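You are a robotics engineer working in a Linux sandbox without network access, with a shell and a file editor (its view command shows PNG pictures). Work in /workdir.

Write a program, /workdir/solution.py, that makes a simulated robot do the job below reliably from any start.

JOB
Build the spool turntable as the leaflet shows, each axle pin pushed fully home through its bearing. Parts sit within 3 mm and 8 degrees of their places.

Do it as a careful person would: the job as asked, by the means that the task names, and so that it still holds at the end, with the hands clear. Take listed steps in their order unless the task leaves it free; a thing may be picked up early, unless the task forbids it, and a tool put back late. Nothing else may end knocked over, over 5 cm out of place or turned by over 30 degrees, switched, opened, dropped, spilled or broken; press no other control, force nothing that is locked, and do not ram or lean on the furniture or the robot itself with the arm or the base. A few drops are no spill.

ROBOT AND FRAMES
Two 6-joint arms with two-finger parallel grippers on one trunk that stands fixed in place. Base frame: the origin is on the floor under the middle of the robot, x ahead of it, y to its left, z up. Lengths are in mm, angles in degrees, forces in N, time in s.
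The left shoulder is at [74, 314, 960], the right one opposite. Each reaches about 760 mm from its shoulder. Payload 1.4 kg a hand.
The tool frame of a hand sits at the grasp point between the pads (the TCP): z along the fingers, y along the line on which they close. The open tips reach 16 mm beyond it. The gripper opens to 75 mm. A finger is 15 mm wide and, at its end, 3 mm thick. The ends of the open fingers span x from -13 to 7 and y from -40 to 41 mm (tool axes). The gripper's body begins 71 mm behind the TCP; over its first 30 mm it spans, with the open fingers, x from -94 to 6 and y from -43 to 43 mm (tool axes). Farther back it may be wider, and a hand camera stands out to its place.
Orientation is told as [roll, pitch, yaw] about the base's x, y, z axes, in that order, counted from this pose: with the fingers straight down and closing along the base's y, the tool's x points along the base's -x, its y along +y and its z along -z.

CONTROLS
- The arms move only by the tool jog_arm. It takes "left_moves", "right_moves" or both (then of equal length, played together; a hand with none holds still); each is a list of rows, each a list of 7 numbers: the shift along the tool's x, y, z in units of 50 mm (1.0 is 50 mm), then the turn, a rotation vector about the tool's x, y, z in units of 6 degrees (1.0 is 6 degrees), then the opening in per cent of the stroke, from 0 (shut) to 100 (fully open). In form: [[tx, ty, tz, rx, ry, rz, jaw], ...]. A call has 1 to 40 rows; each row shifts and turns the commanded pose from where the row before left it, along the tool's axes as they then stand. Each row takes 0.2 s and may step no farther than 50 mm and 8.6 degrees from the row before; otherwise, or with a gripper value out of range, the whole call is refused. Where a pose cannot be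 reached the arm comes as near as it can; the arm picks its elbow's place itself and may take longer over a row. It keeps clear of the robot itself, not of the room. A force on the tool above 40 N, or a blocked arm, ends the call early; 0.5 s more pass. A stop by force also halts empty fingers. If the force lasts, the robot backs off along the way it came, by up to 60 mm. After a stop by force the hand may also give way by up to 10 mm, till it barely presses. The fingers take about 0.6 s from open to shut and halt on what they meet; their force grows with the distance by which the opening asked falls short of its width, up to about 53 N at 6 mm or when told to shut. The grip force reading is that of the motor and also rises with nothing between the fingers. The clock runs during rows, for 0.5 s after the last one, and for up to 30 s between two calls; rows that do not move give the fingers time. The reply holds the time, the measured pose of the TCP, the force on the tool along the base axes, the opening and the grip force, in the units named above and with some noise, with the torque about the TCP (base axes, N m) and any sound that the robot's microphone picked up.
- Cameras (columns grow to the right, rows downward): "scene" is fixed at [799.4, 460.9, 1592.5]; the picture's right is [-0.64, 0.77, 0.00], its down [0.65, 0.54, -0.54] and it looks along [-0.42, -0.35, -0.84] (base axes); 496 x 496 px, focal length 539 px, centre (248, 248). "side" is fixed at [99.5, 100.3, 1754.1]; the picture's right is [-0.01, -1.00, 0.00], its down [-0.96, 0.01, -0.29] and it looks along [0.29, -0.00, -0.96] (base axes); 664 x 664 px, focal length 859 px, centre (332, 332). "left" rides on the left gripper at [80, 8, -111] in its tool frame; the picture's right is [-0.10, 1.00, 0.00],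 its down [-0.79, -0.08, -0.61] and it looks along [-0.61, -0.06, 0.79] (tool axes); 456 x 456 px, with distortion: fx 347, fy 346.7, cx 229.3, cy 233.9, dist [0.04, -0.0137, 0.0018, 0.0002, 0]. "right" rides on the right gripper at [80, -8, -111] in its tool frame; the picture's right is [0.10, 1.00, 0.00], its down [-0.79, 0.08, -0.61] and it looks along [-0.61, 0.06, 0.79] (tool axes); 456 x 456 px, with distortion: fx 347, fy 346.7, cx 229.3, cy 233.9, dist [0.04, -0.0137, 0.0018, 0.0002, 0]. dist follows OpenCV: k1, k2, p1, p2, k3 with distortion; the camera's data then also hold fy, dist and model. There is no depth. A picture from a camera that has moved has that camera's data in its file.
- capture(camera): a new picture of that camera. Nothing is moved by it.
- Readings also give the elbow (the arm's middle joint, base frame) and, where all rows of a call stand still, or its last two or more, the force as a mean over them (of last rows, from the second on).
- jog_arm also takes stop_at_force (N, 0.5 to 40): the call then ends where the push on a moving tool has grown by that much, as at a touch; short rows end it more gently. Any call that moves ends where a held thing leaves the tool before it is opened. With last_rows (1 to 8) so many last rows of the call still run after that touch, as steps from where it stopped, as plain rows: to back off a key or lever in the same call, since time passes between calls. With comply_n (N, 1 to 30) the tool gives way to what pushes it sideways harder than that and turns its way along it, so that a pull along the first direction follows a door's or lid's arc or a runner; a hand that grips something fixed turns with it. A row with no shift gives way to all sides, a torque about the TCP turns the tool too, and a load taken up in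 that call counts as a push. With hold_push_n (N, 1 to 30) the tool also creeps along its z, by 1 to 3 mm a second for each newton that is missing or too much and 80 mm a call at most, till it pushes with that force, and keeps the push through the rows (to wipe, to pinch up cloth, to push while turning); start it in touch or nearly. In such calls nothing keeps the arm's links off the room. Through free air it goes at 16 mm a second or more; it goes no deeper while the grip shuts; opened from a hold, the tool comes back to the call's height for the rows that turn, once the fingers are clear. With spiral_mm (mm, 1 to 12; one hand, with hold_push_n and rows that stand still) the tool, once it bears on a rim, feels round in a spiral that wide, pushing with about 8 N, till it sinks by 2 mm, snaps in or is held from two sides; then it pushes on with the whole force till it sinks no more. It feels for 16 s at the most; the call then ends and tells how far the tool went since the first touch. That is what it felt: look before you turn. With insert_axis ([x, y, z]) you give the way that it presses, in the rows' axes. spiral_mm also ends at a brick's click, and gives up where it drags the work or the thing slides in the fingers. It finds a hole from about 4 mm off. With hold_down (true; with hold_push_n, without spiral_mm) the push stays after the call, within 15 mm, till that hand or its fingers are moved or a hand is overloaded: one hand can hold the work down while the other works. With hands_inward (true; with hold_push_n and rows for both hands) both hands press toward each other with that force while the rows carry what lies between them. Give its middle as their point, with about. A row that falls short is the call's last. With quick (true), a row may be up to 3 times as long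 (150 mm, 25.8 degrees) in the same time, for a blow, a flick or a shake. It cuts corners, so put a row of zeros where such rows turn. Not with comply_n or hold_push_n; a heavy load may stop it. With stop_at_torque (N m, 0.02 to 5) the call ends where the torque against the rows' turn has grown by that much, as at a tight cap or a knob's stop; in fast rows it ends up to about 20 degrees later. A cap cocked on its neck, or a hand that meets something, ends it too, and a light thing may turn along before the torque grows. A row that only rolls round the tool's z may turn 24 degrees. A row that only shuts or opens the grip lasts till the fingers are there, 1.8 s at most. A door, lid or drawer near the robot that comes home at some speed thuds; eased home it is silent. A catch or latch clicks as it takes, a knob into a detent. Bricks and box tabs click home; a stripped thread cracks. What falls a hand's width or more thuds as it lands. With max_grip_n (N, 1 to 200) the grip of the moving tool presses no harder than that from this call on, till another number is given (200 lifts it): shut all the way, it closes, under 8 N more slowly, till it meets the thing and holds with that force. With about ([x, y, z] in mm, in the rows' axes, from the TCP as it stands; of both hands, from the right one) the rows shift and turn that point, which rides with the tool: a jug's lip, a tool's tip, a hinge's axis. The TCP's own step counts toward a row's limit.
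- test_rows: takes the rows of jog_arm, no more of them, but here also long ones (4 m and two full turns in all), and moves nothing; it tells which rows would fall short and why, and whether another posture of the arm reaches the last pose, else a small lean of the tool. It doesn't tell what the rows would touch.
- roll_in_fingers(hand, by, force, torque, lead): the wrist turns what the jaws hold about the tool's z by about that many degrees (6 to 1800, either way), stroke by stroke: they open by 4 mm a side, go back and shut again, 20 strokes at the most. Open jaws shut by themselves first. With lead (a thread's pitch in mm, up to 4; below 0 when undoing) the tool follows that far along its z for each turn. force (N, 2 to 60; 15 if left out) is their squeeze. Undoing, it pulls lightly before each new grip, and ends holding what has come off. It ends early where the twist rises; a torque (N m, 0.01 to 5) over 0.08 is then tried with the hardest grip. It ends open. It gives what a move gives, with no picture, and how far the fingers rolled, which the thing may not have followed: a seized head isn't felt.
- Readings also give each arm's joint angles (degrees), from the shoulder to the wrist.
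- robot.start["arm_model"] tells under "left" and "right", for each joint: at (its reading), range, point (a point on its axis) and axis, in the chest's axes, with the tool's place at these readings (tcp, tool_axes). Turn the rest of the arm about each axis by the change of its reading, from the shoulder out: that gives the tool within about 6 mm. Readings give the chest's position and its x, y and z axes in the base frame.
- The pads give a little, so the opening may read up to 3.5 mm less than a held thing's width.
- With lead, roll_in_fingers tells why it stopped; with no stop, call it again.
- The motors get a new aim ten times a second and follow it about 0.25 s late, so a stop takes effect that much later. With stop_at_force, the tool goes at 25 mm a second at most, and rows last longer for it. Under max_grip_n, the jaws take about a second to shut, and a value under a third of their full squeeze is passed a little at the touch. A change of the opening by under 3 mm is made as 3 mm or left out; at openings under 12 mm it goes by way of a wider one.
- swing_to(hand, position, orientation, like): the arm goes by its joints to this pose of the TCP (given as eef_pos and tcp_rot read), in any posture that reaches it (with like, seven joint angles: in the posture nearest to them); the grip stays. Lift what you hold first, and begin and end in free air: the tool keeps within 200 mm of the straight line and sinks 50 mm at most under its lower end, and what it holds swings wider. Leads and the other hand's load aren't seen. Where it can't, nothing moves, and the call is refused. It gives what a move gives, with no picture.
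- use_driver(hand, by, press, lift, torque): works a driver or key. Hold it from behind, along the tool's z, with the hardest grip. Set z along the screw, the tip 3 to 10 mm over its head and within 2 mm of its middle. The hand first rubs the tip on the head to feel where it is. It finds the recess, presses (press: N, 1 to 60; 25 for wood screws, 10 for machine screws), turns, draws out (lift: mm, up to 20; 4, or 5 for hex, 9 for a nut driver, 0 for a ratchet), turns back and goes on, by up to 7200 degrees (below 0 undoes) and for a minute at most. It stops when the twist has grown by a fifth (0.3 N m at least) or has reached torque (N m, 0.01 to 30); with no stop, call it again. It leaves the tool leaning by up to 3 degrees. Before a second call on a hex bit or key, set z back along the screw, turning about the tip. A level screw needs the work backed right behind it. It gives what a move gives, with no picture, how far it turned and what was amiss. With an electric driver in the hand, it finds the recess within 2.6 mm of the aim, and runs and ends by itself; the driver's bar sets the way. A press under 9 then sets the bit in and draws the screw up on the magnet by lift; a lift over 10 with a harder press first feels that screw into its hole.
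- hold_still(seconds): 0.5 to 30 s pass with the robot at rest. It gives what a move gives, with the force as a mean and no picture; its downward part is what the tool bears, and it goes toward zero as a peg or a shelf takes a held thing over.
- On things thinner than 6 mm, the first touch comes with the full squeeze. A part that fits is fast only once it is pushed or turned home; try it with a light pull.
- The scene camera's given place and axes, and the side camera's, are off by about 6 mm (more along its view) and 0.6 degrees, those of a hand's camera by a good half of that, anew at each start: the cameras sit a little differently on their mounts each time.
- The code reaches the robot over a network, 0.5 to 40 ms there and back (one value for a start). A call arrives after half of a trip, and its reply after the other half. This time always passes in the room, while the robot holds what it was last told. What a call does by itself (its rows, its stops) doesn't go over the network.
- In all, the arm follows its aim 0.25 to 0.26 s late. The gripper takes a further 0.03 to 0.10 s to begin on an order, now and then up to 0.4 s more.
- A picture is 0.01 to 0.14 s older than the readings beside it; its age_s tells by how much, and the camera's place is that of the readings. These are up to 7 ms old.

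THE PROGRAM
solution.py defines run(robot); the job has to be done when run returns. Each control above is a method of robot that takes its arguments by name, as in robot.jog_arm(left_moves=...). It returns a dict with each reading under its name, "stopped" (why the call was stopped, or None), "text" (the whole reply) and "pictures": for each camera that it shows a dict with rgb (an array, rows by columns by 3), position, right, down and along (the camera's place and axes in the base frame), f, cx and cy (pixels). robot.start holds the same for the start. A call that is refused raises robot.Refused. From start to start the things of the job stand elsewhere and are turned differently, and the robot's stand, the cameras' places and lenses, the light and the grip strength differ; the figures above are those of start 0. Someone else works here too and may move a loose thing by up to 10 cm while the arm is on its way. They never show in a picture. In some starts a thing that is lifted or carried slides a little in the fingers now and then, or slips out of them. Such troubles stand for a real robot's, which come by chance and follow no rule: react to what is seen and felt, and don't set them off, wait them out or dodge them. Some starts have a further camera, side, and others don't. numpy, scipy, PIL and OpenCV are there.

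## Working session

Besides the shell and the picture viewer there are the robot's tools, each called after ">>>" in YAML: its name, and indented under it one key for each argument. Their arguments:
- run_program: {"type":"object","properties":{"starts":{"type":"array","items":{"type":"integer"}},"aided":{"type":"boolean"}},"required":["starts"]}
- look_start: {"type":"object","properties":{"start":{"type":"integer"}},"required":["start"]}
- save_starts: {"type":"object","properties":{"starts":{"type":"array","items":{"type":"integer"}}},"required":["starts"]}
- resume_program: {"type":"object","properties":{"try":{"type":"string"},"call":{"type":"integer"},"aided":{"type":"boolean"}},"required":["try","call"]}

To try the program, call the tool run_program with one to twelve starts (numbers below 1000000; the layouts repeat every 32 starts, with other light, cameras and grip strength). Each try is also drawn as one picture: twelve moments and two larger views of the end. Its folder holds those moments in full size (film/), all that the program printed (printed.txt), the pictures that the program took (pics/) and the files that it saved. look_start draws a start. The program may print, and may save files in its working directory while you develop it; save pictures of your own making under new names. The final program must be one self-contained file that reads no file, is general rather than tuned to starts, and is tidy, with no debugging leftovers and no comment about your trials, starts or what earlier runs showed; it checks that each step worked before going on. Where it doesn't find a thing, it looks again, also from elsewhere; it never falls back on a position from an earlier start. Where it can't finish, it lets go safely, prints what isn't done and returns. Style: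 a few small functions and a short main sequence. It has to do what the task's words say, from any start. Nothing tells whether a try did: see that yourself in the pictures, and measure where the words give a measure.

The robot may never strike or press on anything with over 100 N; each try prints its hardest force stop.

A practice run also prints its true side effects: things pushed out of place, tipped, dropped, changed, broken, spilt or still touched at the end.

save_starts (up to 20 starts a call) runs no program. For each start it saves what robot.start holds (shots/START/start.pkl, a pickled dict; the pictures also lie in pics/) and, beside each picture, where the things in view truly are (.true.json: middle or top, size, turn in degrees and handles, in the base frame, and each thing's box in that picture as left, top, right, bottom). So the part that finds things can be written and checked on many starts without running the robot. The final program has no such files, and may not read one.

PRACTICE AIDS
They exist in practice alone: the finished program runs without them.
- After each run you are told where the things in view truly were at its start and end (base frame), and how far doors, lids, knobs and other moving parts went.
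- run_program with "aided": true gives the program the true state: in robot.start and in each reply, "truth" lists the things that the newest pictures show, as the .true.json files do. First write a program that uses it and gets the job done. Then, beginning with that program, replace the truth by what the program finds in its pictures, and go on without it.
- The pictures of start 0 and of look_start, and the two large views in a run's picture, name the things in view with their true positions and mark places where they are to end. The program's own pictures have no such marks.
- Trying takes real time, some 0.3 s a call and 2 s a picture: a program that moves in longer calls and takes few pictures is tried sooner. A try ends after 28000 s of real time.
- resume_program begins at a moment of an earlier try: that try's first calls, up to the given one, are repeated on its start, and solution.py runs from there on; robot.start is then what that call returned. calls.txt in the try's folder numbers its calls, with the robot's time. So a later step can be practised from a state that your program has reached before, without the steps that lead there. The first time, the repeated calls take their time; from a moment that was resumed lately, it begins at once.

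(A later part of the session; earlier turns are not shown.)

```bash
cd /workdir && ls -la . dev runs && cat dev/lib1.py && cat dev/vis.py
```

```text
.:
total 44
drwxr-xr-x  7 agent agent 4096 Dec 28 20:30 .
drwxr-xr-x 22 root  root  4096 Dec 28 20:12 ..
drwxr-xr-x  2 agent agent 4096 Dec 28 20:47 dev
drwxr-xr-x  2 agent agent 4096 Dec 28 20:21 pics
drwxr-xr-x 10 agent agent 4096 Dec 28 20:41 runs
drwxr-xr-x 34 agent agent 4096 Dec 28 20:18 shots
-rw-r--r--  1 agent agent 4322 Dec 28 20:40 solution.py
drwxr-xr-x  3 agent agent 4096 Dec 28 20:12 start0
-rw-r--r--  1 agent agent  663 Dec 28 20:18 stats.py

dev:
total 166036
drwxr-xr-x 2 agent agent     4096 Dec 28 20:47 .
drwxr-xr-x 7 agent agent     4096 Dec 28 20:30 ..
-rw-r--r-- 1 agent agent      973 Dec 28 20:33 a2.py
-rw-r--r-- 1 agent agent      965 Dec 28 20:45 a4.py
-rw-r--r-- 1 agent agent      956 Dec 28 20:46 a4b.py
-rw-r--r-- 1 agent agent      945 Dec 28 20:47 a5.py
-rw-r--r-- 1 agent agent 59272022 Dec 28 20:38 base_views.pkl
-rw-r--r-- 1 agent agent 55320576 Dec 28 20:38 base_views2.pkl
-rw-r--r-- 1 agent agent 15806545 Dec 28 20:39 board_parts.pkl
-rw-r--r-- 1 agent agent     1365 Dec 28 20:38 bundle.py
-rw-r--r-- 1 agent agent     2171 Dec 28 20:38 cal_base.py
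-rw-r--r-- 1 agent agent      421 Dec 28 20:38 cal_base2.py
-rw-r--r-- 1 agent agent     3026 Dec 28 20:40 cal_fing.py
-rw-r--r-- 1 agent agent     2913 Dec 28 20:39 cal_rest.py
-rw-r--r-- 1 agent agent     1493 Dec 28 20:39 cal_rest2.py
-rw-r--r-- 1 agent agent     1630 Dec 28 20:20 e1.py
-rw-r--r-- 1 agent agent      725 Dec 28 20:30 e2.py
-rw-r--r-- 1 agent agent     2820 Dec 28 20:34 e3.py
-rw-r--r-- 1 agent agent     1029 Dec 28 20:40 e4.py
-rw-r--r-- 1 agent agent     1742 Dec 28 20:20 lib0.py
-rw-r--r-- 1 agent agent     3293 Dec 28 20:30 lib1.py
-rw-r--r-- 1 agent agent      770 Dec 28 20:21 mont.py
-rw-r--r-- 1 agent agent  7903346 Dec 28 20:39 platter_parts.pkl
-rw-r--r-- 1 agent agent     1064 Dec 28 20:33 plot.py
-rw-r--r-- 1 agent agent 31612436 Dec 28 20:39 stand_parts.pkl
-rw-r--r-- 1 agent agent     6266 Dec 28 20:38 vis.py
-rw-r--r-- 1 agent agent      592 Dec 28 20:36 zoom.py

runs:
total 40
drwxr-xr-x 10 agent agent 4096 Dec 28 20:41 .
drwxr-xr-x  7 agent agent 4096 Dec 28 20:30 ..
drwxr-xr-x  3 agent agent 4096 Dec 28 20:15 002_start1
drwxr-xr-x  4 agent agent 4096 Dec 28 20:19 004_start0
drwxr-xr-x  4 agent agent 4096 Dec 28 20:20 005_start0
drwxr-xr-x  4 agent agent 4096 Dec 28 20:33 006_start0
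drwxr-xr-x  4 agent agent 4096 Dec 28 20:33 006_start1
drwxr-xr-x  4 agent agent 4096 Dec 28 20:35 007_start0
drwxr-xr-x  4 agent agent 4096 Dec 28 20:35 007_start1
drwxr-xr-x  4 agent agent 4096 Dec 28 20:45 008_start18
import numpy as np, cv2, pickle
from scipy.spatial.transform import Rotation as Rot
np.set_printoptions(suppress=True,linewidth=200)
R0=np.diag([-1.,1.,-1.])
def rpy2R(r): return Rot.from_euler('xyz',r,degrees=True).as_matrix()@R0
def R2rpy(R): return Rot.from_matrix(R@R0).as_euler('xyz',degrees=True)
def frame(R,p):
    T=np.eye(4); T[:3,:3]=R; T[:3,3]=p; return T
def P(p,r): return frame(rpy2R(r),p)
def rv(R): return Rot.from_matrix(R[:3,:3]).as_rotvec()
J6=[0,1,3,4,5,6]
class Kin:
    def __init__(s,start,h):
        m=start['arm_model'][h]
        s.at=np.array(m['at'])[J6]; ax=np.array(m['axis'])[J6]; s.ax=ax/np.linalg.norm(ax,axis=1)[:,None]
        s.pt=np.array(m['point'])[J6]+[0,0,960]; s.rng=np.array(m['range'])[J6]
        s.T0=frame(Rot.from_matrix(np.array(m['tool_axes']).T).as_matrix(),np.array(m['tcp'])+[0,0,960])
    def fk(s,q,jac=False):
        T=np.eye(4); A=[];Q=[]
        for a,p,d in zip(s.ax,s.pt,np.radians(q-s.at)):
            A.append(T[:3,:3]@a);Q.append(T[:3,:3]@p+T[:3,3])
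            R=cv2.Rodrigues(a*d)[0]; T=T@frame(R,p-R@p)
        T=T@s.T0
        if not jac: return T
        A=np.array(A);Q=np.array(Q)
        return T,np.vstack([np.cross(A,T[:3,3]-Q).T*np.pi/180,A.T])
    def ik(s,T,q):
        q=np.array(q,float)
        for i in range(60):
            F,J=s.fk(q,True)
            e=np.r_[T[:3,3]-F[:3,3],np.degrees(rv(T[:3,:3]@F[:3,:3].T))]
            if np.abs(e).max()<1e-3: return q
            d=np.linalg.solve(J.T@J+1e-4*np.eye(6),J.T@e); q=q+d*min(1,20/np.abs(d).max())
            q[2]=max(q[2],3)
        return None
LOG=[]
class Bot:
    def __init__(s,robot):
        s.r=robot; s.last=robot.start; s.jaw={'left':100,'right':100}
        s.kin={h:Kin(robot.start,h) for h in s.jaw}
        s.cmd={h:s.pose(h) for h in s.jaw}
        LOG.append(('start',dict(robot.start),None))
    def pose(s,h): return P(s.last[h+'_eef_pos'],s.last[h+'_tcp_rot'])
    def q(s,h): return np.array(s.last[h+'_joint angles'])[J6]
    def note(s,tag,rep):
        if 'left_eef_pos' in rep: s.last=rep
        LOG.append((tag,dict(rep),{h:T.copy() for h,T in s.cmd.items()}))
        return rep
    def rows(s,h,T,step=30,rstep=8):
        C=s.cmd[h]; r=rv(C[:3,:3].T@T[:3,:3]); d=T[:3,3]-C[:3,3]
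        n=int(max(1,np.ceil(np.linalg.norm(d)/step),np.ceil(np.degrees(np.linalg.norm(r))/rstep)))
        out=[];R=C[:3,:3]
        for i in range(n):
            out.append([float(x) for x in [*(R.T@d/n/50),*(np.degrees(r)/n/6),s.jaw[h]]])
            R=R@Rot.from_rotvec(r/n).as_matrix()
        s.cmd[h]=T.copy()
        return out
    def go(s,h,T,step=30,wait=0,quiet=False,**k):
        q=s.kin[h].ik(T,s.q(h))
        if q is None: print('UNREACHABLE',T[:3,3]); return None
        rows=s.rows(h,T,step)+[[0,0,0,0,0,0,s.jaw[h]]]*wait
        while rows:
            rep=s.note('go',s.r.jog_arm(**{h+'_moves':rows[:40]},**k)); rows=rows[40:]
        M=s.pose(h)
        if not quiet: print(h,'go',T[:3,3].round(1),R2rpy(T[:3,:3]).round(1),'err',(M-T)[:3,3].round(1),'dq',(s.q(h)-q).round(1),rep['stopped'],rep[h+'_wrist_force'],'t',rep['clock'])
        return rep
    def cap(s,c):
        return s.note('cap',s.r.capture(camera=c))
def thing(tr,n):
    if isinstance(tr,dict): tr=tr['things']
    return [t for t in tr if t['name']==n]
import numpy as np, cv2, pickle
from scipy.spatial import ConvexHull
from scipy.spatial.transform import Rotation as Rot
from numpy.linalg import inv, norm
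np.set_printoptions(suppress=True,linewidth=200,precision=2)
def frame(R,p):
    T=np.eye(4); T[:3,:3]=R; T[:3,3]=p; return T
def twist(x): return frame(Rot.from_rotvec(x[3:],degrees=True).as_matrix(),x[:3])
def untwist(T): return np.r_[T[:3,3],Rot.from_matrix(T[:3,:3]).as_rotvec(degrees=True)]
def at(x=0,y=0,z=0,yaw=0): return twist([x,y,z,0,0,yaw])
def apply(T,p): return np.asarray(p)@T[:3,:3].T+T[:3,3]
def box(x,y,z): return np.array([[a,b,c] for a in x for b in y for c in z],float)
def lathe(profile,n=48):
    a=np.arange(n)*2*np.pi/n
    return np.vstack([np.c_[r*np.cos(a),r*np.sin(a),np.full(n,z)] for r,z in profile])
class View:
    def __init__(s,pic):
        s.rgb=pic['rgb']; s.pose=frame(Rot.from_matrix(np.c_[pic['right'],pic['down'],pic['along']]).as_matrix(),pic['position'])
        s.K=np.array([[pic['f'],0,pic['cx']],[0,pic.get('fy',pic['f']),pic['cy']],[0,0,1]]); s.dist=np.array(pic.get('dist',np.zeros(5)),float)
        s.img=cv2.GaussianBlur(s.rgb.astype(np.float32),(0,0),0.6)
        s.free=np.ones(s.rgb.shape[:2],np.float32)
    def project(s,p):
        k1,k2,p1,p2,k3=s.dist
        x,y=(p[:,:2]/np.maximum(p[:,2:],1)).T; r2=x*x+y*y; c=np.minimum(r2,1.5); g=1+c*(k1+c*(k2+c*k3))
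        return np.c_[x*g+2*p1*x*y+p2*(c+2*x*x),x*0+y*g+p1*(c+2*y*y)+2*p2*x*y]*s.K.diagonal()[:2]+s.K[:2,2]
    def rays(s,px):
        u=cv2.undistortPoints(np.array(px,float).reshape(-1,1,2),s.K,s.dist)[:,0]
        return np.c_[u,np.ones(len(u))]
    def on_plane(s,px,z,T=None):
        T=s.pose if T is None else T
        d=s.rays(px)@T[:3,:3].T
        return T[:3,3]+d*((z-T[2,3])/d[:,2])[:,None]
def sample(img,px):
    px=px.astype(np.float32); return cv2.remap(img,px[...,0],px[...,1],cv2.INTER_LINEAR)
class Shape:
    def __init__(s,hulls,rings=(),gap=1.0):
        s.planes=[];rows=[];off=0
        for V in hulls:
            H=ConvexHull(V); E=H.equations
            s.planes.append(np.unique(E.round(5),axis=0))
            for f,(tri,nb) in enumerate(zip(H.simplices,H.neighbors)):
                for k,g in enumerate(nb):
                    if g>f and E[f,:3]@E[g,:3]<0.99995:
                        a,b=np.delete(tri,k); n=max(1,round(norm(V[a]-V[b])/gap))
                        rows+=[[a+off,b+off,(i+.5)/n,*E[f,:3],*E[g,:3]] for i in range(n)]
            off+=len(V)
        for V,nrm in rings:
            rows+=[[off+i,off+(i+1)%len(V),.5,*nrm,*(np.array(nrm)*.5)] for i in range(len(V))]; off+=len(V)
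        r=np.array(rows); s.a,s.b,s.t=r[:,0].astype(int),r[:,1].astype(int),r[:,2:3]; s.n1,s.n2=r[:,3:6],r[:,6:9]
        s.sharp=(s.n1*s.n2).sum(1)<0.9
        s.set(hulls,rings)
    def set(s,hulls,rings):
        V=np.vstack(list(hulls)+[v for v,_ in rings]); d=V[s.b]-V[s.a]
        s.pts=V[s.a]+d*s.t; s.tan=d/norm(d,axis=1,keepdims=True)
    def spans(s,eye,d,shrink):
        out=[]
        for E in s.planes:
            den=d@E[:,:3].T; t=-(E[:,:3]@eye+E[:,3]+shrink)/np.where(abs(den)<1e-9,1e-9,den)
            t0=np.where(den<0,t,0).max(1); t1=np.where(den>=0,t,np.inf).min(1)
            out.append(np.where(t0<t1,t0,np.inf))
        return np.min(out,0)
    def visible(s,eye,outline=False):
        d=s.pts-eye; f1=(s.n1*d).sum(1)<0; f2=(s.n2*d).sum(1)<0
        i=np.flatnonzero((f1!=f2) if outline else (f1!=f2)|(f1&s.sharp))
        t=s.spans(eye,d[i],0.05)
        return i[t>(1e3 if outline else 1)]
def match(view,shape,T,reach,img,outline,idx=None):
    i=shape.visible(inv(T)[:3,3],outline) if idx is None else idx
    p=apply(T,shape.pts[i]); px=view.project(p); tn=view.project(p+0.1*shape.tan[i]@T[:3,:3].T)-px
    tn/=norm(tn,axis=1,keepdims=True)+1e-9; n=tn[:,::-1]*[1,-1]
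    ok=(sample(view.free,px[None])[0]>0.99)&(p[:,2]>20) if len(i) else np.zeros(0,bool)
    i,px,n=i[ok],px[ok],n[ok]
    if len(i)<3: return i,px,n,np.zeros(len(i))
    s=np.arange(-reach-1.5,reach+1.6,0.5); line=px[:,None]+n[:,None]*s[:,None]
    prof=sample(img,line).reshape(len(i),len(s),-1); good=sample(view.free,line)>0.99
    g=norm(prof[:,2:]-prof[:,:-2],axis=2)*(good[:,2:]&good[:,:-2]); s=s[2:-2]
    a,b,c=g[:,:-2],g[:,1:-1],g[:,2:]
    sc=b*((b>=a)&(b>c)&(a>0)&(c>0))*np.exp(-(s/reach)**2*1.5)
    k=sc.argmax(1); r=np.arange(len(k)); a,b,c=a[r,k],b[r,k],c[r,k]
    off=s[k]+0.25*(a-c)/np.minimum(a-2*b+c,-1e-6)
    w=np.where(sc[r,k]>0,np.clip((b-3)/15,0,1),0)
    return i,px+n*np.where(w>0,off,0)[:,None],n,w
def jac(view,T,pts,n):
    p=apply(T,pts); f=view.K[0,0]/p[:,2]
    g=np.c_[n*f[:,None],-(n*p[:,:2]).sum(1)*f/p[:,2]]@T[:3,:3]
    return np.c_[g,np.cross(pts,g)*np.pi/180]
def fit(view,shape,T,reaches=(6,4,3,2,1.5),sigma=(30,30,30,10,10,10),img=None,outline=False,T0=None):
    T0=T if T0 is None else T0; W=np.diag(1/np.array(sigma,float)**2)
    for reach in reaches:
        i,q,n,w=match(view,shape,T,reach,view.img if img is None else img,outline)
        if len(i)<3: return T,0,0
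        for it in range(4):
            r=((q-view.project(apply(T,shape.pts[i])))*n).sum(1)
            u=w/(1+(r/(0.3*reach))**2)*(0.3/max(1,reach/2)**2); J=jac(view,T,shape.pts[i],n)
            T=T@twist(np.linalg.solve(J.T@(J*u[:,None])+W,J.T@(u*r)-W@untwist(inv(T0)@T)))
    return T,float(np.mean(w*(abs(r)<0.8))),len(i)
def overlay(view,items,scale=3,crop=None,outline=False,gamma=0.75):
    m=(255*(view.rgb[...,::-1]/255.)**gamma).astype(np.uint8); x0=y0=0
    if crop is not None: x0,y0,x1,y1=[int(max(0,c)) for c in crop]; m=m[y0:y1,x0:x1]
    m=cv2.resize(m,None,fx=scale,fy=scale,interpolation=cv2.INTER_CUBIC)
    for shape,T in items:
        i=shape.visible(inv(T)[:3,3],outline)
        for u in (view.project(apply(T,shape.pts[i]))-[x0,y0]+.5)*scale-.5:
            if abs(u).max()<5000: cv2.circle(m,(int(u[0]*16),int(u[1]*16)),12,(255,0,255),-1,cv2.LINE_AA,4)
    return m
def chroma(view):
    v=cv2.GaussianBlur(view.img,(0,0),0.8); return v/(v.sum(2,keepdims=True)+20)
def pics(run):
    out=[]
    for e in pickle.load(open(run+'/log.pkl','rb')):
        if 'left_eef_pos' in e[1]: last=e[1]
        if e[0]=='cap':
            for c,p in e[1]['pictures'].items(): out.append((c,p,e[1].get('truth'),last))
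    return out
```

```bash
cd /workdir && cat dev/cal_base.py dev/cal_rest.py dev/cal_fing.py dev/mont.py dev/zoom.py
```

```text
import sys; sys.path.insert(0,'dev')
from vis import *; from mont import mont
from scipy.optimize import least_squares
PB=dict(R=60,z0=0,th=5,dc=1,dcz=1,cr=12,cr2=5.75,cz0=26,cz=28.3,pr=3.85,pz=36.7,pc=0.7,r0=35,r1=42,r2=50,r3=56,hw=8,top=24,ch=1,chz=1,hz=17,hr=4.0,hc=5.2,hr2=4.2,hc2=4.6,cw=13,cw2=10.5,ct=11.7)
X=np.array([[0,0,1],[1,0,0],[0,1,0.]])
def base_parts(p):
    class o: pass
    o.__dict__; [setattr(o,k,v) for k,v in p.items()]
    H=[lathe([(o.R,o.z0),(o.R,o.th-o.dcz),(o.R-o.dc,o.th)],96),lathe([(o.cr,o.th),(o.cr2,o.cz0)],32),lathe([(o.cr2,o.cz0),(o.cr2,o.cz)],32),lathe([(o.pr,o.cz),(o.pr,o.pz-o.pc),(o.pr-o.pc,o.pz)],24)]; Rg=[]
    for a in (0,120,240):
        T=at(yaw=a); y=(-o.hw,o.hw)
        prism=lambda pr,y: apply(T,[[r,b,z] for r,z in pr for b in y])
        H.append(prism([(o.r0,o.th),(o.r0,o.top),(o.r1-o.ch,o.top),(o.r1,o.top-o.chz),(o.r1,o.th)],y))
        H.append(prism([(o.r3,o.th),(o.r3,o.top),(o.r2+o.ch,o.top),(o.r2,o.top-o.chz),(o.r2,o.th)],y))
        for sg in (-1,1): H.append(apply(T,box((o.r1,o.r2),(sg*o.cw2,sg*o.cw),(o.th,o.ct))))
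        for r,x,sg in [(o.hc,o.r3+.01,1),(o.hr,o.r0-.01,-1),(o.hc2,o.r1+.01,1),(o.hr2,o.r2-.01,-1)]:
            Rg.append((apply(T,lathe([(r,x)],24)@X.T+[0,0,o.hz]),T[:3,0]*sg))
    return H,Rg
def teal(v):
    c=chroma(v); return np.clip(((c[...,1]+c[...,2])/2-c[...,0]-0.06)*10,0,1).astype(np.float32)*100
def dark(v): v.free=cv2.erode((v.img.max(2)>48).astype(np.float32),np.ones((5,5)),borderValue=0)
if __name__=='__main__':
    S=Shape(*base_parts(PB)); D=[];ims=[]
    for run in ['runs/005_start0','runs/007_start0']:
        for k,(c,p,tr,last) in enumerate(pics(run)):
            if (run[7]=='5' and k not in (8,9,10,11)) or (run[7]=='7' and k not in (0,1,2,3,6,7,16,17,18,19,20)): continue
            v=View(p); dark(v); T=inv(v.pose)@at(433,41,730,-8)
            T,q,n=fit(v,S,T,(40,30,20,12,8,5,3),(10,10,10,3,3,5),teal(v),True)
            T,q,n=fit(v,S,T,(5,4,3,2,2))
            print(run,k,c,untwist(v.pose@T),round(q,2),n); D.append([v,T]); ims.append(overlay(v,[(S,T)],1.1,(0,0,456,310)))
    mont(ims,'pics/m1.png',4); pickle.dump(D,open('dev/base_views.pkl','wb'))
import sys; sys.path.insert(0,'dev')
from vis import *; from mont import mont; from bundle import bundle
from cal_base import dark
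class O:
    def __init__(s,p): s.__dict__.update(p)
XA=np.array([[0,0,1],[1,0,0],[0,1,0.]]); YA=np.array([[0,1,0],[0,0,1],[1,0,0.]])
PS=dict(L=90,W=25,th=8,x0=-68,x1=-22,x2=24,x3=67,bz=20,br=11,bw=3.5,ro=7.5,ri=4,rl=13,rz=14,ez=12,el=8,pr=7,fz=18,so=9.5,si=6,bore=4,y0=0,y3=0)
def stand_parts(p):
    o=O(p); H=[box((-o.L,o.L),(-o.W,o.W),(0,o.th))];Rg=[]
    for x in (o.x0,o.x1,o.x2):
        H.append(lathe([(o.br,-o.bw),(o.br,o.bw)],32)@XA.T+[x,o.y0,o.bz])
        for s in (-1,1):
            H.append(box((x+s*o.ri,x+s*o.ro),(-o.rl,o.rl),(o.th,o.rz)))
            for r in (o.so,o.si,o.bore): Rg.append((lathe([(r,s*(o.bw+.01))],24)@XA.T+[x,o.y0,o.bz],[s,0,0]))
    H.append(lathe([(o.pr,o.th),(o.pr,o.fz)],24)+[o.x3,0,0]); H.append(lathe([(o.br,o.fz),(o.br,o.fz+2*o.bw)],32)+[o.x3,o.y3,0])
    for r in (o.so,o.si,o.bore): Rg.append((lathe([(r,o.fz+2*o.bw+.01)],24)+[o.x3,o.y3,0],[0,0,1]))
    return H,Rg
PP=dict(L=70,W=28,th=8,x0=-46,x1=0,x2=46,y0=-17,hl=14,hw=7,c=0.8,sl=21,sr=3.9,tl=2,tr=2.6,r0=8,r1=16,rz=11,rl=70)
def pin_hulls(o):
    h=np.vstack([box((-o.hw+o.c*(k!=0),o.hw-o.c*(k!=0)),(o.c*(k!=1),o.hl-o.c*(k!=1)),(-o.hw+o.c*(k!=2),o.hw-o.c*(k!=2))) for k in range(3)])
    return [h,lathe([(o.sr,o.hl),(o.sr,o.hl+o.sl-o.tl),(o.tr,o.hl+o.sl)],24)@YA.T]
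def board_parts(p):
    o=O(p); H=[box((-o.L,o.L),(-o.W,o.W),(0,o.th)),box((-o.rl,o.rl),(o.r0,o.r1),(o.th,o.rz))]
    for x in (o.x0,o.x1,o.x2): H+=[v+[x,o.y0,o.th+o.hw] for v in pin_hulls(o)]
    return H,[]
PL=dict(R=70,th=4,c=0.8,hr=21,hz=28,tr=17,tz=33,br=9)
def platter_parts(p):
    o=O(p); return [lathe([(o.R,0),(o.R,o.th-o.c),(o.R-o.c,o.th)],96),lathe([(o.hr,o.th),(o.hr,o.hz),(o.tr,o.tz)],48)],[(lathe([(o.br,o.tz+.01)],32),[0,0,1])]
def warm(v):
    c=chroma(v); return np.clip((c[...,0]-c[...,2]-0.02)*15,0,1).astype(np.float32)*100
if __name__=='__main__':
    A=pics('runs/005_start0');B=pics('runs/007_start0'); ims=[]
    E=at(433,41,730)@twist([0,-9,7,-.6,-1.7,0])@inv(at(433,41,730))
    for parts,P,T0,L,fix in [(stand_parts,PS,at(499,253,730,-87),[A[0],A[3],A[4],A[5],B[8],B[10],B[11],B[13]],('L','ez','el')),(board_parts,PP,at(376,243,730,-74),[A[6],A[7],B[12],B[13]],('L',)),(platter_parts,PL,at(535,-220,730),[A[12],A[13]],('R',))]:
        S=Shape(*parts(P)); D=[]
        for c,p,tr,last in L:
            v=View(p); dark(v); T=inv(v.pose)@(E if c=='left' else at(-3,18,6))@T0
            T,q,n=fit(v,S,T,(20,15,12,8,5,3),(5,5,5,2,2,2),warm(v),True)
            T,q,n=fit(v,S,T,(5,4,3,2,2)); D.append([v,T])
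        P=bundle(parts,P,D,[k for k in P if k not in fix]); S=Shape(*parts(P))
        for v,T in D: print(untwist(inv(T0)@v.pose@T)); ims.append(overlay(v,[(S,T)],1.1,(0,0,456,310)))
        pickle.dump((P,D),open(f'dev/{parts.__name__}.pkl','wb'))
    mont(ims,'pics/m1.png',4)
import sys; sys.path.insert(0,'dev')
from vis import *; from mont import mont; from lib1 import P as POSE
class O:
    def __init__(s,p): s.__dict__.update(p)
PF=dict(xa=6,za=12,d0=0.3,t0=2.5,xb=-4,zb=12,db=0,xk=6,zk=-14,t1=7,xc=-38,dc=0.5,t2=24,xr=6)
def fingers(p,w):
    o=O(p); H=[]
    for s in (-1,1):
        f=lambda L: np.array([[x,s*(w/2+d),z] for x,d,z in L])
        H.append(f([(o.xa,o.d0,o.za),(o.xa,o.t0,o.za),(o.xb,o.db,o.zb),(o.xb,o.t0,o.zb),(o.xk,o.t1,o.zk),(o.xk,1.5,o.zk),(o.xc,o.dc,-26),(o.xc,4,-26)]))
        H.append(f([(o.xk,o.t1,o.zk),(o.xk,2,o.zk),(o.xr,o.t2,-50),(o.xr,3,-50),(-30,3,-45),(-20,3,-20)]))
    return H,[]
D=[]
for i in range(32):
    s=pickle.load(open(f'shots/{i}/start.pkl','rb'))
    for h in ('left','right'):
        v=View(s['pictures'][h]); T=inv(v.pose)@POSE(s[h+'_eef_pos'],s[h+'_tcp_rot']); D.append([v,[s[h+'_gripper_width']],T,T.copy(),[v]])
        if i<4: print(h,inv(T)[:3,3],T[:3,:3].round(3).tolist(),v.K[[0,1,0,1],[0,1,2,2]],v.dist)
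B=pics('runs/007_start0'); C=pics('runs/007_start1')
for k in (19,21,24): D[1][1].append(B[k][3]['right_gripper_width']); D[1][4].append(View(B[k][1]))
for k in (7,): D[2][1].append(C[k][3]['left_gripper_width']); D[2][4].append(View(C[k][1]))
P=dict(PF); free=list(P); m=len(free); W=np.diag(1/np.array([2,2,2,.25,.25,.25])**2)
for reach in (12,10,8,6,4,3,2,2,1.5):
    H=np.eye(m+6*len(D))*0; g=np.zeros(len(H)); H[:m,:m]+=np.eye(m)/3**2; g[:m]-=np.array([P[k]-PF[k] for k in free])/9; Q=[]; cache={}
    for j,(v0,ws,T,T0,vs) in enumerate(D):
        ix=np.r_[:m,m+6*j:m+6*j+6]
        for v,w in zip(vs,ws):
            w=round(w) if w>74 else w
            if w not in cache:
                S=Shape(*fingers(P,w)); base=S.pts.copy(); dP=[]
                for k in free:
                    R=dict(P); R[k]+=.01; S.set(*fingers(R,w)); dP.append((S.pts-base)/.01)
                S.set(*fingers(P,w)); cache[w]=S,np.array(dP)
            S,dP=cache[w]; i=S.visible(inv(T)[:3,3],True); i=i[(S.pts[i,2]>-45)&(S.pts[i,0]>-34)&((S.pts[i,2]>-24)|(S.pts[i,0]>0))]
            i,q,n,wt=match(v,S,T,reach,v.img,True,i)
            r=((q-v.project(apply(T,S.pts[i])))*n).sum(1); u=wt/(1+(r/(.3*reach))**2)*.3; J=jac(v,T,S.pts[i],n)
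            JJ=np.c_[np.einsum('kij,ij->ik',dP[:,i],J[:,:3]),J]; H[np.ix_(ix,ix)]+=JJ.T@(JJ*u[:,None]); g[ix]+=JJ.T@(u*r); Q.append(np.mean(wt*(abs(r)<.8)))
        # prior about the camera centre
        e=inv(T0)[:3,3]; A=np.eye(6); A[:3,3:]=-np.cross(np.eye(3),e)*np.pi/180; WW=A.T@W@A
        H[np.ix_(ix[m:],ix[m:])]+=WW; g[ix[m:]]-=WW@untwist(inv(T0)@T)
    d=np.linalg.solve(H,g)
    for k,x in zip(free,d): P[k]+=x
    for j in range(len(D)): D[j][2]=D[j][2]@twist(d[m+6*j:m+6*j+6])
print(np.round(Q,2)); print({k:round(float(v),2) for k,v in P.items()})
E=np.array([untwist(inv(d[3])@d[2]) for d in D]); print(E.mean(0),E.std(0),abs(E).max(0))
mont([overlay(D[j][4][k],[(Shape(*fingers(P,D[j][1][k])),D[j][2])],2.6,(90,165,370,370),True,.5) for j,k in [(1,0),(1,2),(2,1),(7,0)]],'pics/m1.png',2)
import sys,cv2,numpy as np
def mont(files,out,cols=3,scale=1.0,crop=None):
    ims=[]
    for f in files:
        m=cv2.imread(f) if isinstance(f,str) else f
        if crop: m=m[crop[1]:crop[3],crop[0]:crop[2]]
        m=cv2.resize(m,None,fx=scale,fy=scale,interpolation=cv2.INTER_CUBIC)
        if isinstance(f,str): cv2.putText(m,f.split('/')[-1][:-4],(3,14),0,0.5,(255,0,255),1)
        ims.append(m)
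    h=max(m.shape[0] for m in ims);w=max(m.shape[1] for m in ims)
    rows=(len(ims)+cols-1)//cols
    W=np.zeros((h*rows,w*cols,3),np.uint8)
    for i,m in enumerate(ims): W[h*(i//cols):h*(i//cols)+m.shape[0],w*(i%cols):w*(i%cols)+m.shape[1]]=m
    cv2.imwrite(out,W)
if __name__=='__main__':
    mont(sys.argv[4:],sys.argv[1],int(sys.argv[2]),float(sys.argv[3]))
import sys,cv2,numpy as np
def zoom(f,x0,y0,x1,y1,s,gamma=0.7):
    m=cv2.imread(f) if isinstance(f,str) else f
    m=(255*(m[y0:y1,x0:x1]/255.)**gamma).astype(np.uint8)
    m=cv2.resize(m,None,fx=s,fy=s,interpolation=cv2.INTER_CUBIC)
    for x in range((x0//10+1)*10,x1,10):
        X=int((x-x0+.5)*s); cv2.line(m,(X,0),(X,6),(0,0,255)); 
        if x%20==0: cv2.putText(m,str(x),(X-12,18),0,0.4,(0,0,255))
    for y in range((y0//10+1)*10,y1,10):
        Y=int((y-y0+.5)*s); cv2.line(m,(0,Y),(6,Y),(0,0,255)); 
        if y%20==0: cv2.putText(m,str(y),(8,Y+4),0,0.4,(0,0,255))
    return m
```

View /workdir/start0/pics/000_side.png

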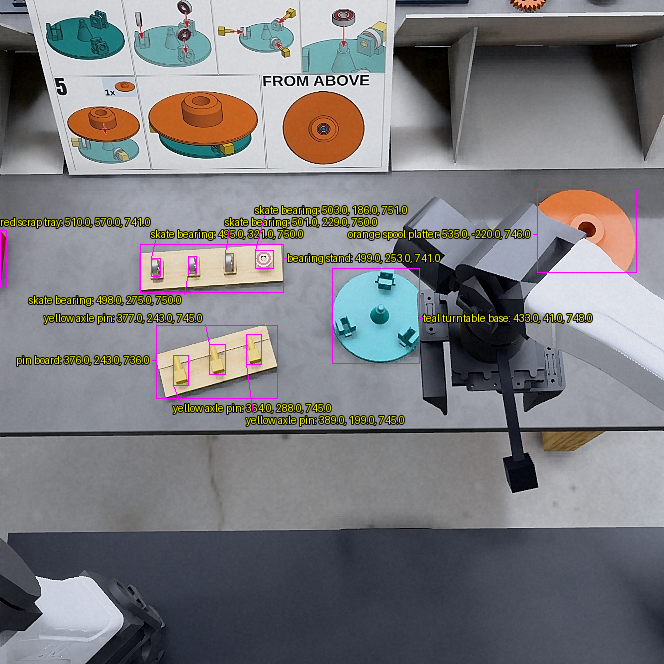

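View /workdir/start0/pics/000_scene.png

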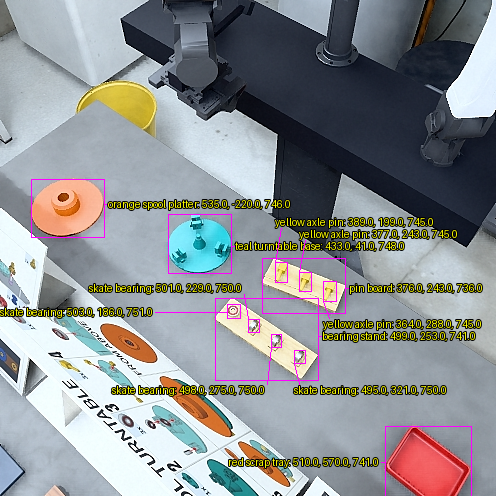

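```bash
cd /workdir && ls runs/007_start0/pics runs/005_start0/pics runs/008_start18 && python3 dev/mont.py pics/m1.png 4 0.9 $(ls runs/007_start0/pics/*.png | sed -n '5,20p') && cat dev/e3.py && cat shots/0/pics/000_side.true.json | head -c 3000
```

```text
runs/005_start0/pics:
000_left.json
000_left.png
000_right.json
000_right.png
000_scene.json
000_scene.png
000_side.json
000_side.png
003_left.json
003_left.png
009_left.json
009_left.png
011_left.json
011_left.png
015_left.json
015_left.png
017_left.json
017_left.png
019_left.json
019_left.png
022_left.json
022_left.png
024_left.json
024_left.png
026_left.json
026_left.png
029_left.json
029_left.png
031_left.json
031_left.png
033_left.json
033_left.png
037_right.json
037_right.png
039_right.json
039_right.png

runs/007_start0/pics:
000_left.json
000_left.png
000_right.json
000_right.png
000_scene.json
000_scene.png
000_side.json
000_side.png
005_left.json
005_left.png
007_left.json
007_left.png
010_left.json
010_left.png
012_left.json
012_left.png
014_left.json
014_left.png
017_left.json
017_left.png
019_left.json
019_left.png
021_left.json
021_left.png
025_left.json
025_left.png
027_left.json
027_left.png
030_left.json
030_left.png
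032_left.json
032_left.png
035_left.json
035_left.png
037_left.json
037_left.png
041_right.json
041_right.png
043_right.json
043_right.png
047_right.json
047_right.png
049_right.json
049_right.png
052_right.json
052_right.png
055_right.json
055_right.png
058_right.json
058_right.png
060_right.json
060_right.png
063_right.json
063_right.png
065_right.json
065_right.png
067_right.json
067_right.png
071_right.json
071_right.png

runs/008_start18:
calls.txt
d.pkl
film
film.png
log.pkl
pics
printed.txt
solution.py
def view(b,h,target,yaw,pitch,ahead,up):
    R=rpy2R([0,pitch,yaw]); d=np.array([np.cos(np.radians(yaw)),np.sin(np.radians(yaw)),0])
    cam=np.array(target)-d*ahead+[0,0,up]
    p=cam-R@[80,8 if h=='left' else -8,-111]
    if b.go(h,frame(R,p),wait=2): b.cap(h)
def run(robot):
    b=Bot(robot); tr=robot.start['truth']
    base=np.array(thing(tr,'teal turntable base')[0]['centre']); 
    pins=[np.array(t['centre']) for t in thing(tr,'yellow axle pin')]
    bs=[np.array(t['centre']) for t in thing(tr,'skate bearing')]
    plat=np.array(thing(tr,'orange spool platter')[0]['centre'])
    b.go('right',P([300,-300,960],[0,0,0]))
    if base[1]<0:
        c=robot.start['pictures']['side']; p=c['position']+c['along']*260
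        print(p)
        for yaw,jaw in [(0,100),(25,100),(-65,100),(-65,20),(-65,0),(25,0)]:
            b.jaw['left']=jaw
            b.go('left',P(p+[0,0,-20],[0,0,yaw]),wait=4); b.cap('side'); b.cap('left')
        pickle.dump(LOG,open('log.pkl','wb'))
        return
    fk=lambda a: base+47*np.array([np.cos(np.radians(a)),np.sin(np.radians(a)),0])
    b.go('left',P([400,200,900],[0,-20,-40]))
    view(b,'left',fk(112),-68,-45,100,70)
    view(b,'left',fk(112),-68,-50,75,58)
    view(b,'left',fk(112),-68,-50,170,50)
    view(b,'left',fk(112),-35,-45,80,68)
    view(b,'left',fk(112),0,-45,90,70)
    view(b,'left',fk(112),22,-45,90,70)
    view(b,'left',base,-8,-45,120,70)
    view(b,'left',base,-8,-10,70,150)
    view(b,'left',base,-8,10,20,180)
    view(b,'left',fk(112),-30,10,10,180)
    b.go('left',P([400,200,900],[0,-20,-20]))
    view(b,'left',bs[2],-40,-45,90,65)
    view(b,'left',bs[3],0,-45,80,60)
    view(b,'left',bs[1],3,-45,80,60)
    view(b,'left',bs[0],-80,-40,80,75)
    view(b,'left',pins[0],-74,-45,80,60)
    view(b,'left',pins[1],0,-20,50,105)
    b.go('left',P([300,400,950],[0,0,0]))
    view(b,'right',plat,0,-45,150,75)
    view(b,'right',plat,0,-10,80,165)
    b.go('right',P([400,-200,880],[0,-20,40]))
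    view(b,'right',fk(232),52,-50,75,58)
    view(b,'right',fk(232),52,-50,150,50)
    view(b,'right',fk(232),90,-45,90,70)
    b.go('right',P([400,-100,880],[0,-20,40]))
    b.jaw['right']=60
    b.go('right',P(base+[0,0,70],[0,-15,50]),wait=2); b.cap('right')
    b.go('right',P(base+[0,0,16],[0,-15,50]),wait=2); b.cap('right')
    b.jaw['right']=0
    r=b.go('right',b.cmd['right'],wait=6,max_grip_n=20); b.cap('right'); print(r['text'])
    r=b.go('right',P(base+[0,0,40],[0,-15,50]),wait=2); b.cap('right'); print(r['text'])
    b.go('right',P(base+[-50,-70,40],[0,-15,0]),wait=2); b.cap('right')
    b.go('right',P(base+[-50,-70,14],[0,-15,0]),wait=2); b.cap('right')
    b.jaw['right']=60
    b.go('right',b.cmd['right'],wait=4)
    b.go('right',P(base+[-50,-70,100],[0,-15,0]),wait=2); b.cap('right')
    pickle.dump(LOG,open('log.pkl','wb'))
{"time_s": 0.0, "things": [{"name": "teal turntable base", "centre": [433.0, 41.0, 748.0], "size": [120.0, 120.0, 37.0], "yaw": 139.0, "tilt": 0, "foot_top_z": [730.0, 767.0], "box": [332, 268, 419, 363]}, {"name": "skate bearing", "centre": [495.0, 321.0, 750.0], "size": [22.0, 22.0, 7.0], "yaw": -142.0, "tilt": 90, "foot_top_z": [739.0, 761.0], "box": [151, 258, 160, 276]}, {"name": "yellow axle pin", "centre": [364.0, 288.0, 745.0], "size": [14.0, 14.0, 35.0], "yaw": -74.0, "tilt": 90, "foot_top_z": [738.0, 752.0], "box": [173, 355, 188, 385]}, {"name": "skate bearing", "centre": [498.0, 275.0, 750.0], "size": [22.0, 22.0, 7.0], "yaw": -143.0, "tilt": 90, "foot_top_z": [739.0, 761.0], "box": [188, 256, 196, 273]}, {"name": "yellow axle pin", "centre": [377.0, 243.0, 745.0], "size": [14.0, 14.0, 35.0], "yaw": -74.0, "tilt": 90, "foot_top_z": [738.0, 752.0], "box": [209, 344, 225, 374]}, {"name": "skate bearing", "centre": [501.0, 229.0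, 750.0], "size": [22.0, 22.0, 7.0], "yaw": -143.0, "tilt": 90, "foot_top_z": [739.0, 761.0], "box": [225, 253, 233, 271]}, {"name": "yellow axle pin", "centre": [389.0, 199.0, 745.0], "size": [14.0, 14.0, 35.0], "yaw": -74.0, "tilt": 90, "foot_top_z": [738.0, 752.0], "box": [246, 334, 261, 364]}, {"name": "skate bearing", "centre": [503.0, 186.0, 751.0], "size": [22.0, 22.0, 7.0], "yaw": -87.0, "tilt": 0, "foot_top_z": [748.0, 755.0], "box": [255, 250, 273, 268]}, {"name": "orange spool platter", "centre": [535.0, -220.0, 746.0], "size": [140.0, 140.0, 33.0], "yaw": 80.0, "tilt": 0, "foot_top_z": [730.0, 763.0], "box": [537, 189, 636, 272]}, {"name": "pin board", "centre": [376.0, 243.0, 736.0], "size": [140.0, 56.0, 11.0], "yaw": -74.0, "tilt": 0, "foot_top_z": [730.0, 741.0], "box": [156, 325, 277, 398]}, {"name": "red scrap tray", "centre": [510.0, 570.0, 741.0], "size": [100.0, 80.0, 22.0], "yaw": -90.0, "tilt": 0, "foot_top_z": [730.0, 752.0], "box": [0, 230, 6, 287]}, {"name": "knurled collar", "centre": [400.0, 750.0, 736.0], "size": [28.0, 28.0, 13.0], "yaw": -90.0, "tilt": 0, "foot_top_z": [730.0, 743.0]}, {"name": "blue silicone sock", "centre": [470.0, 700.0, 744.0], "size": [36.0, 36.0, 29.0], "yaw": -90.0, "tilt": 0, "foot_top_z": [730.0, 759.0]}, {"name": "bearing stand", "centre": [499.0, 253.0, 741.0], "size": [180.0, 50.0, 23.0], "yaw": -87.0, "tilt": 0, "foot_top_z": [730.0, 753.0], "box": [140, 244, 283, 292]}]}
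```

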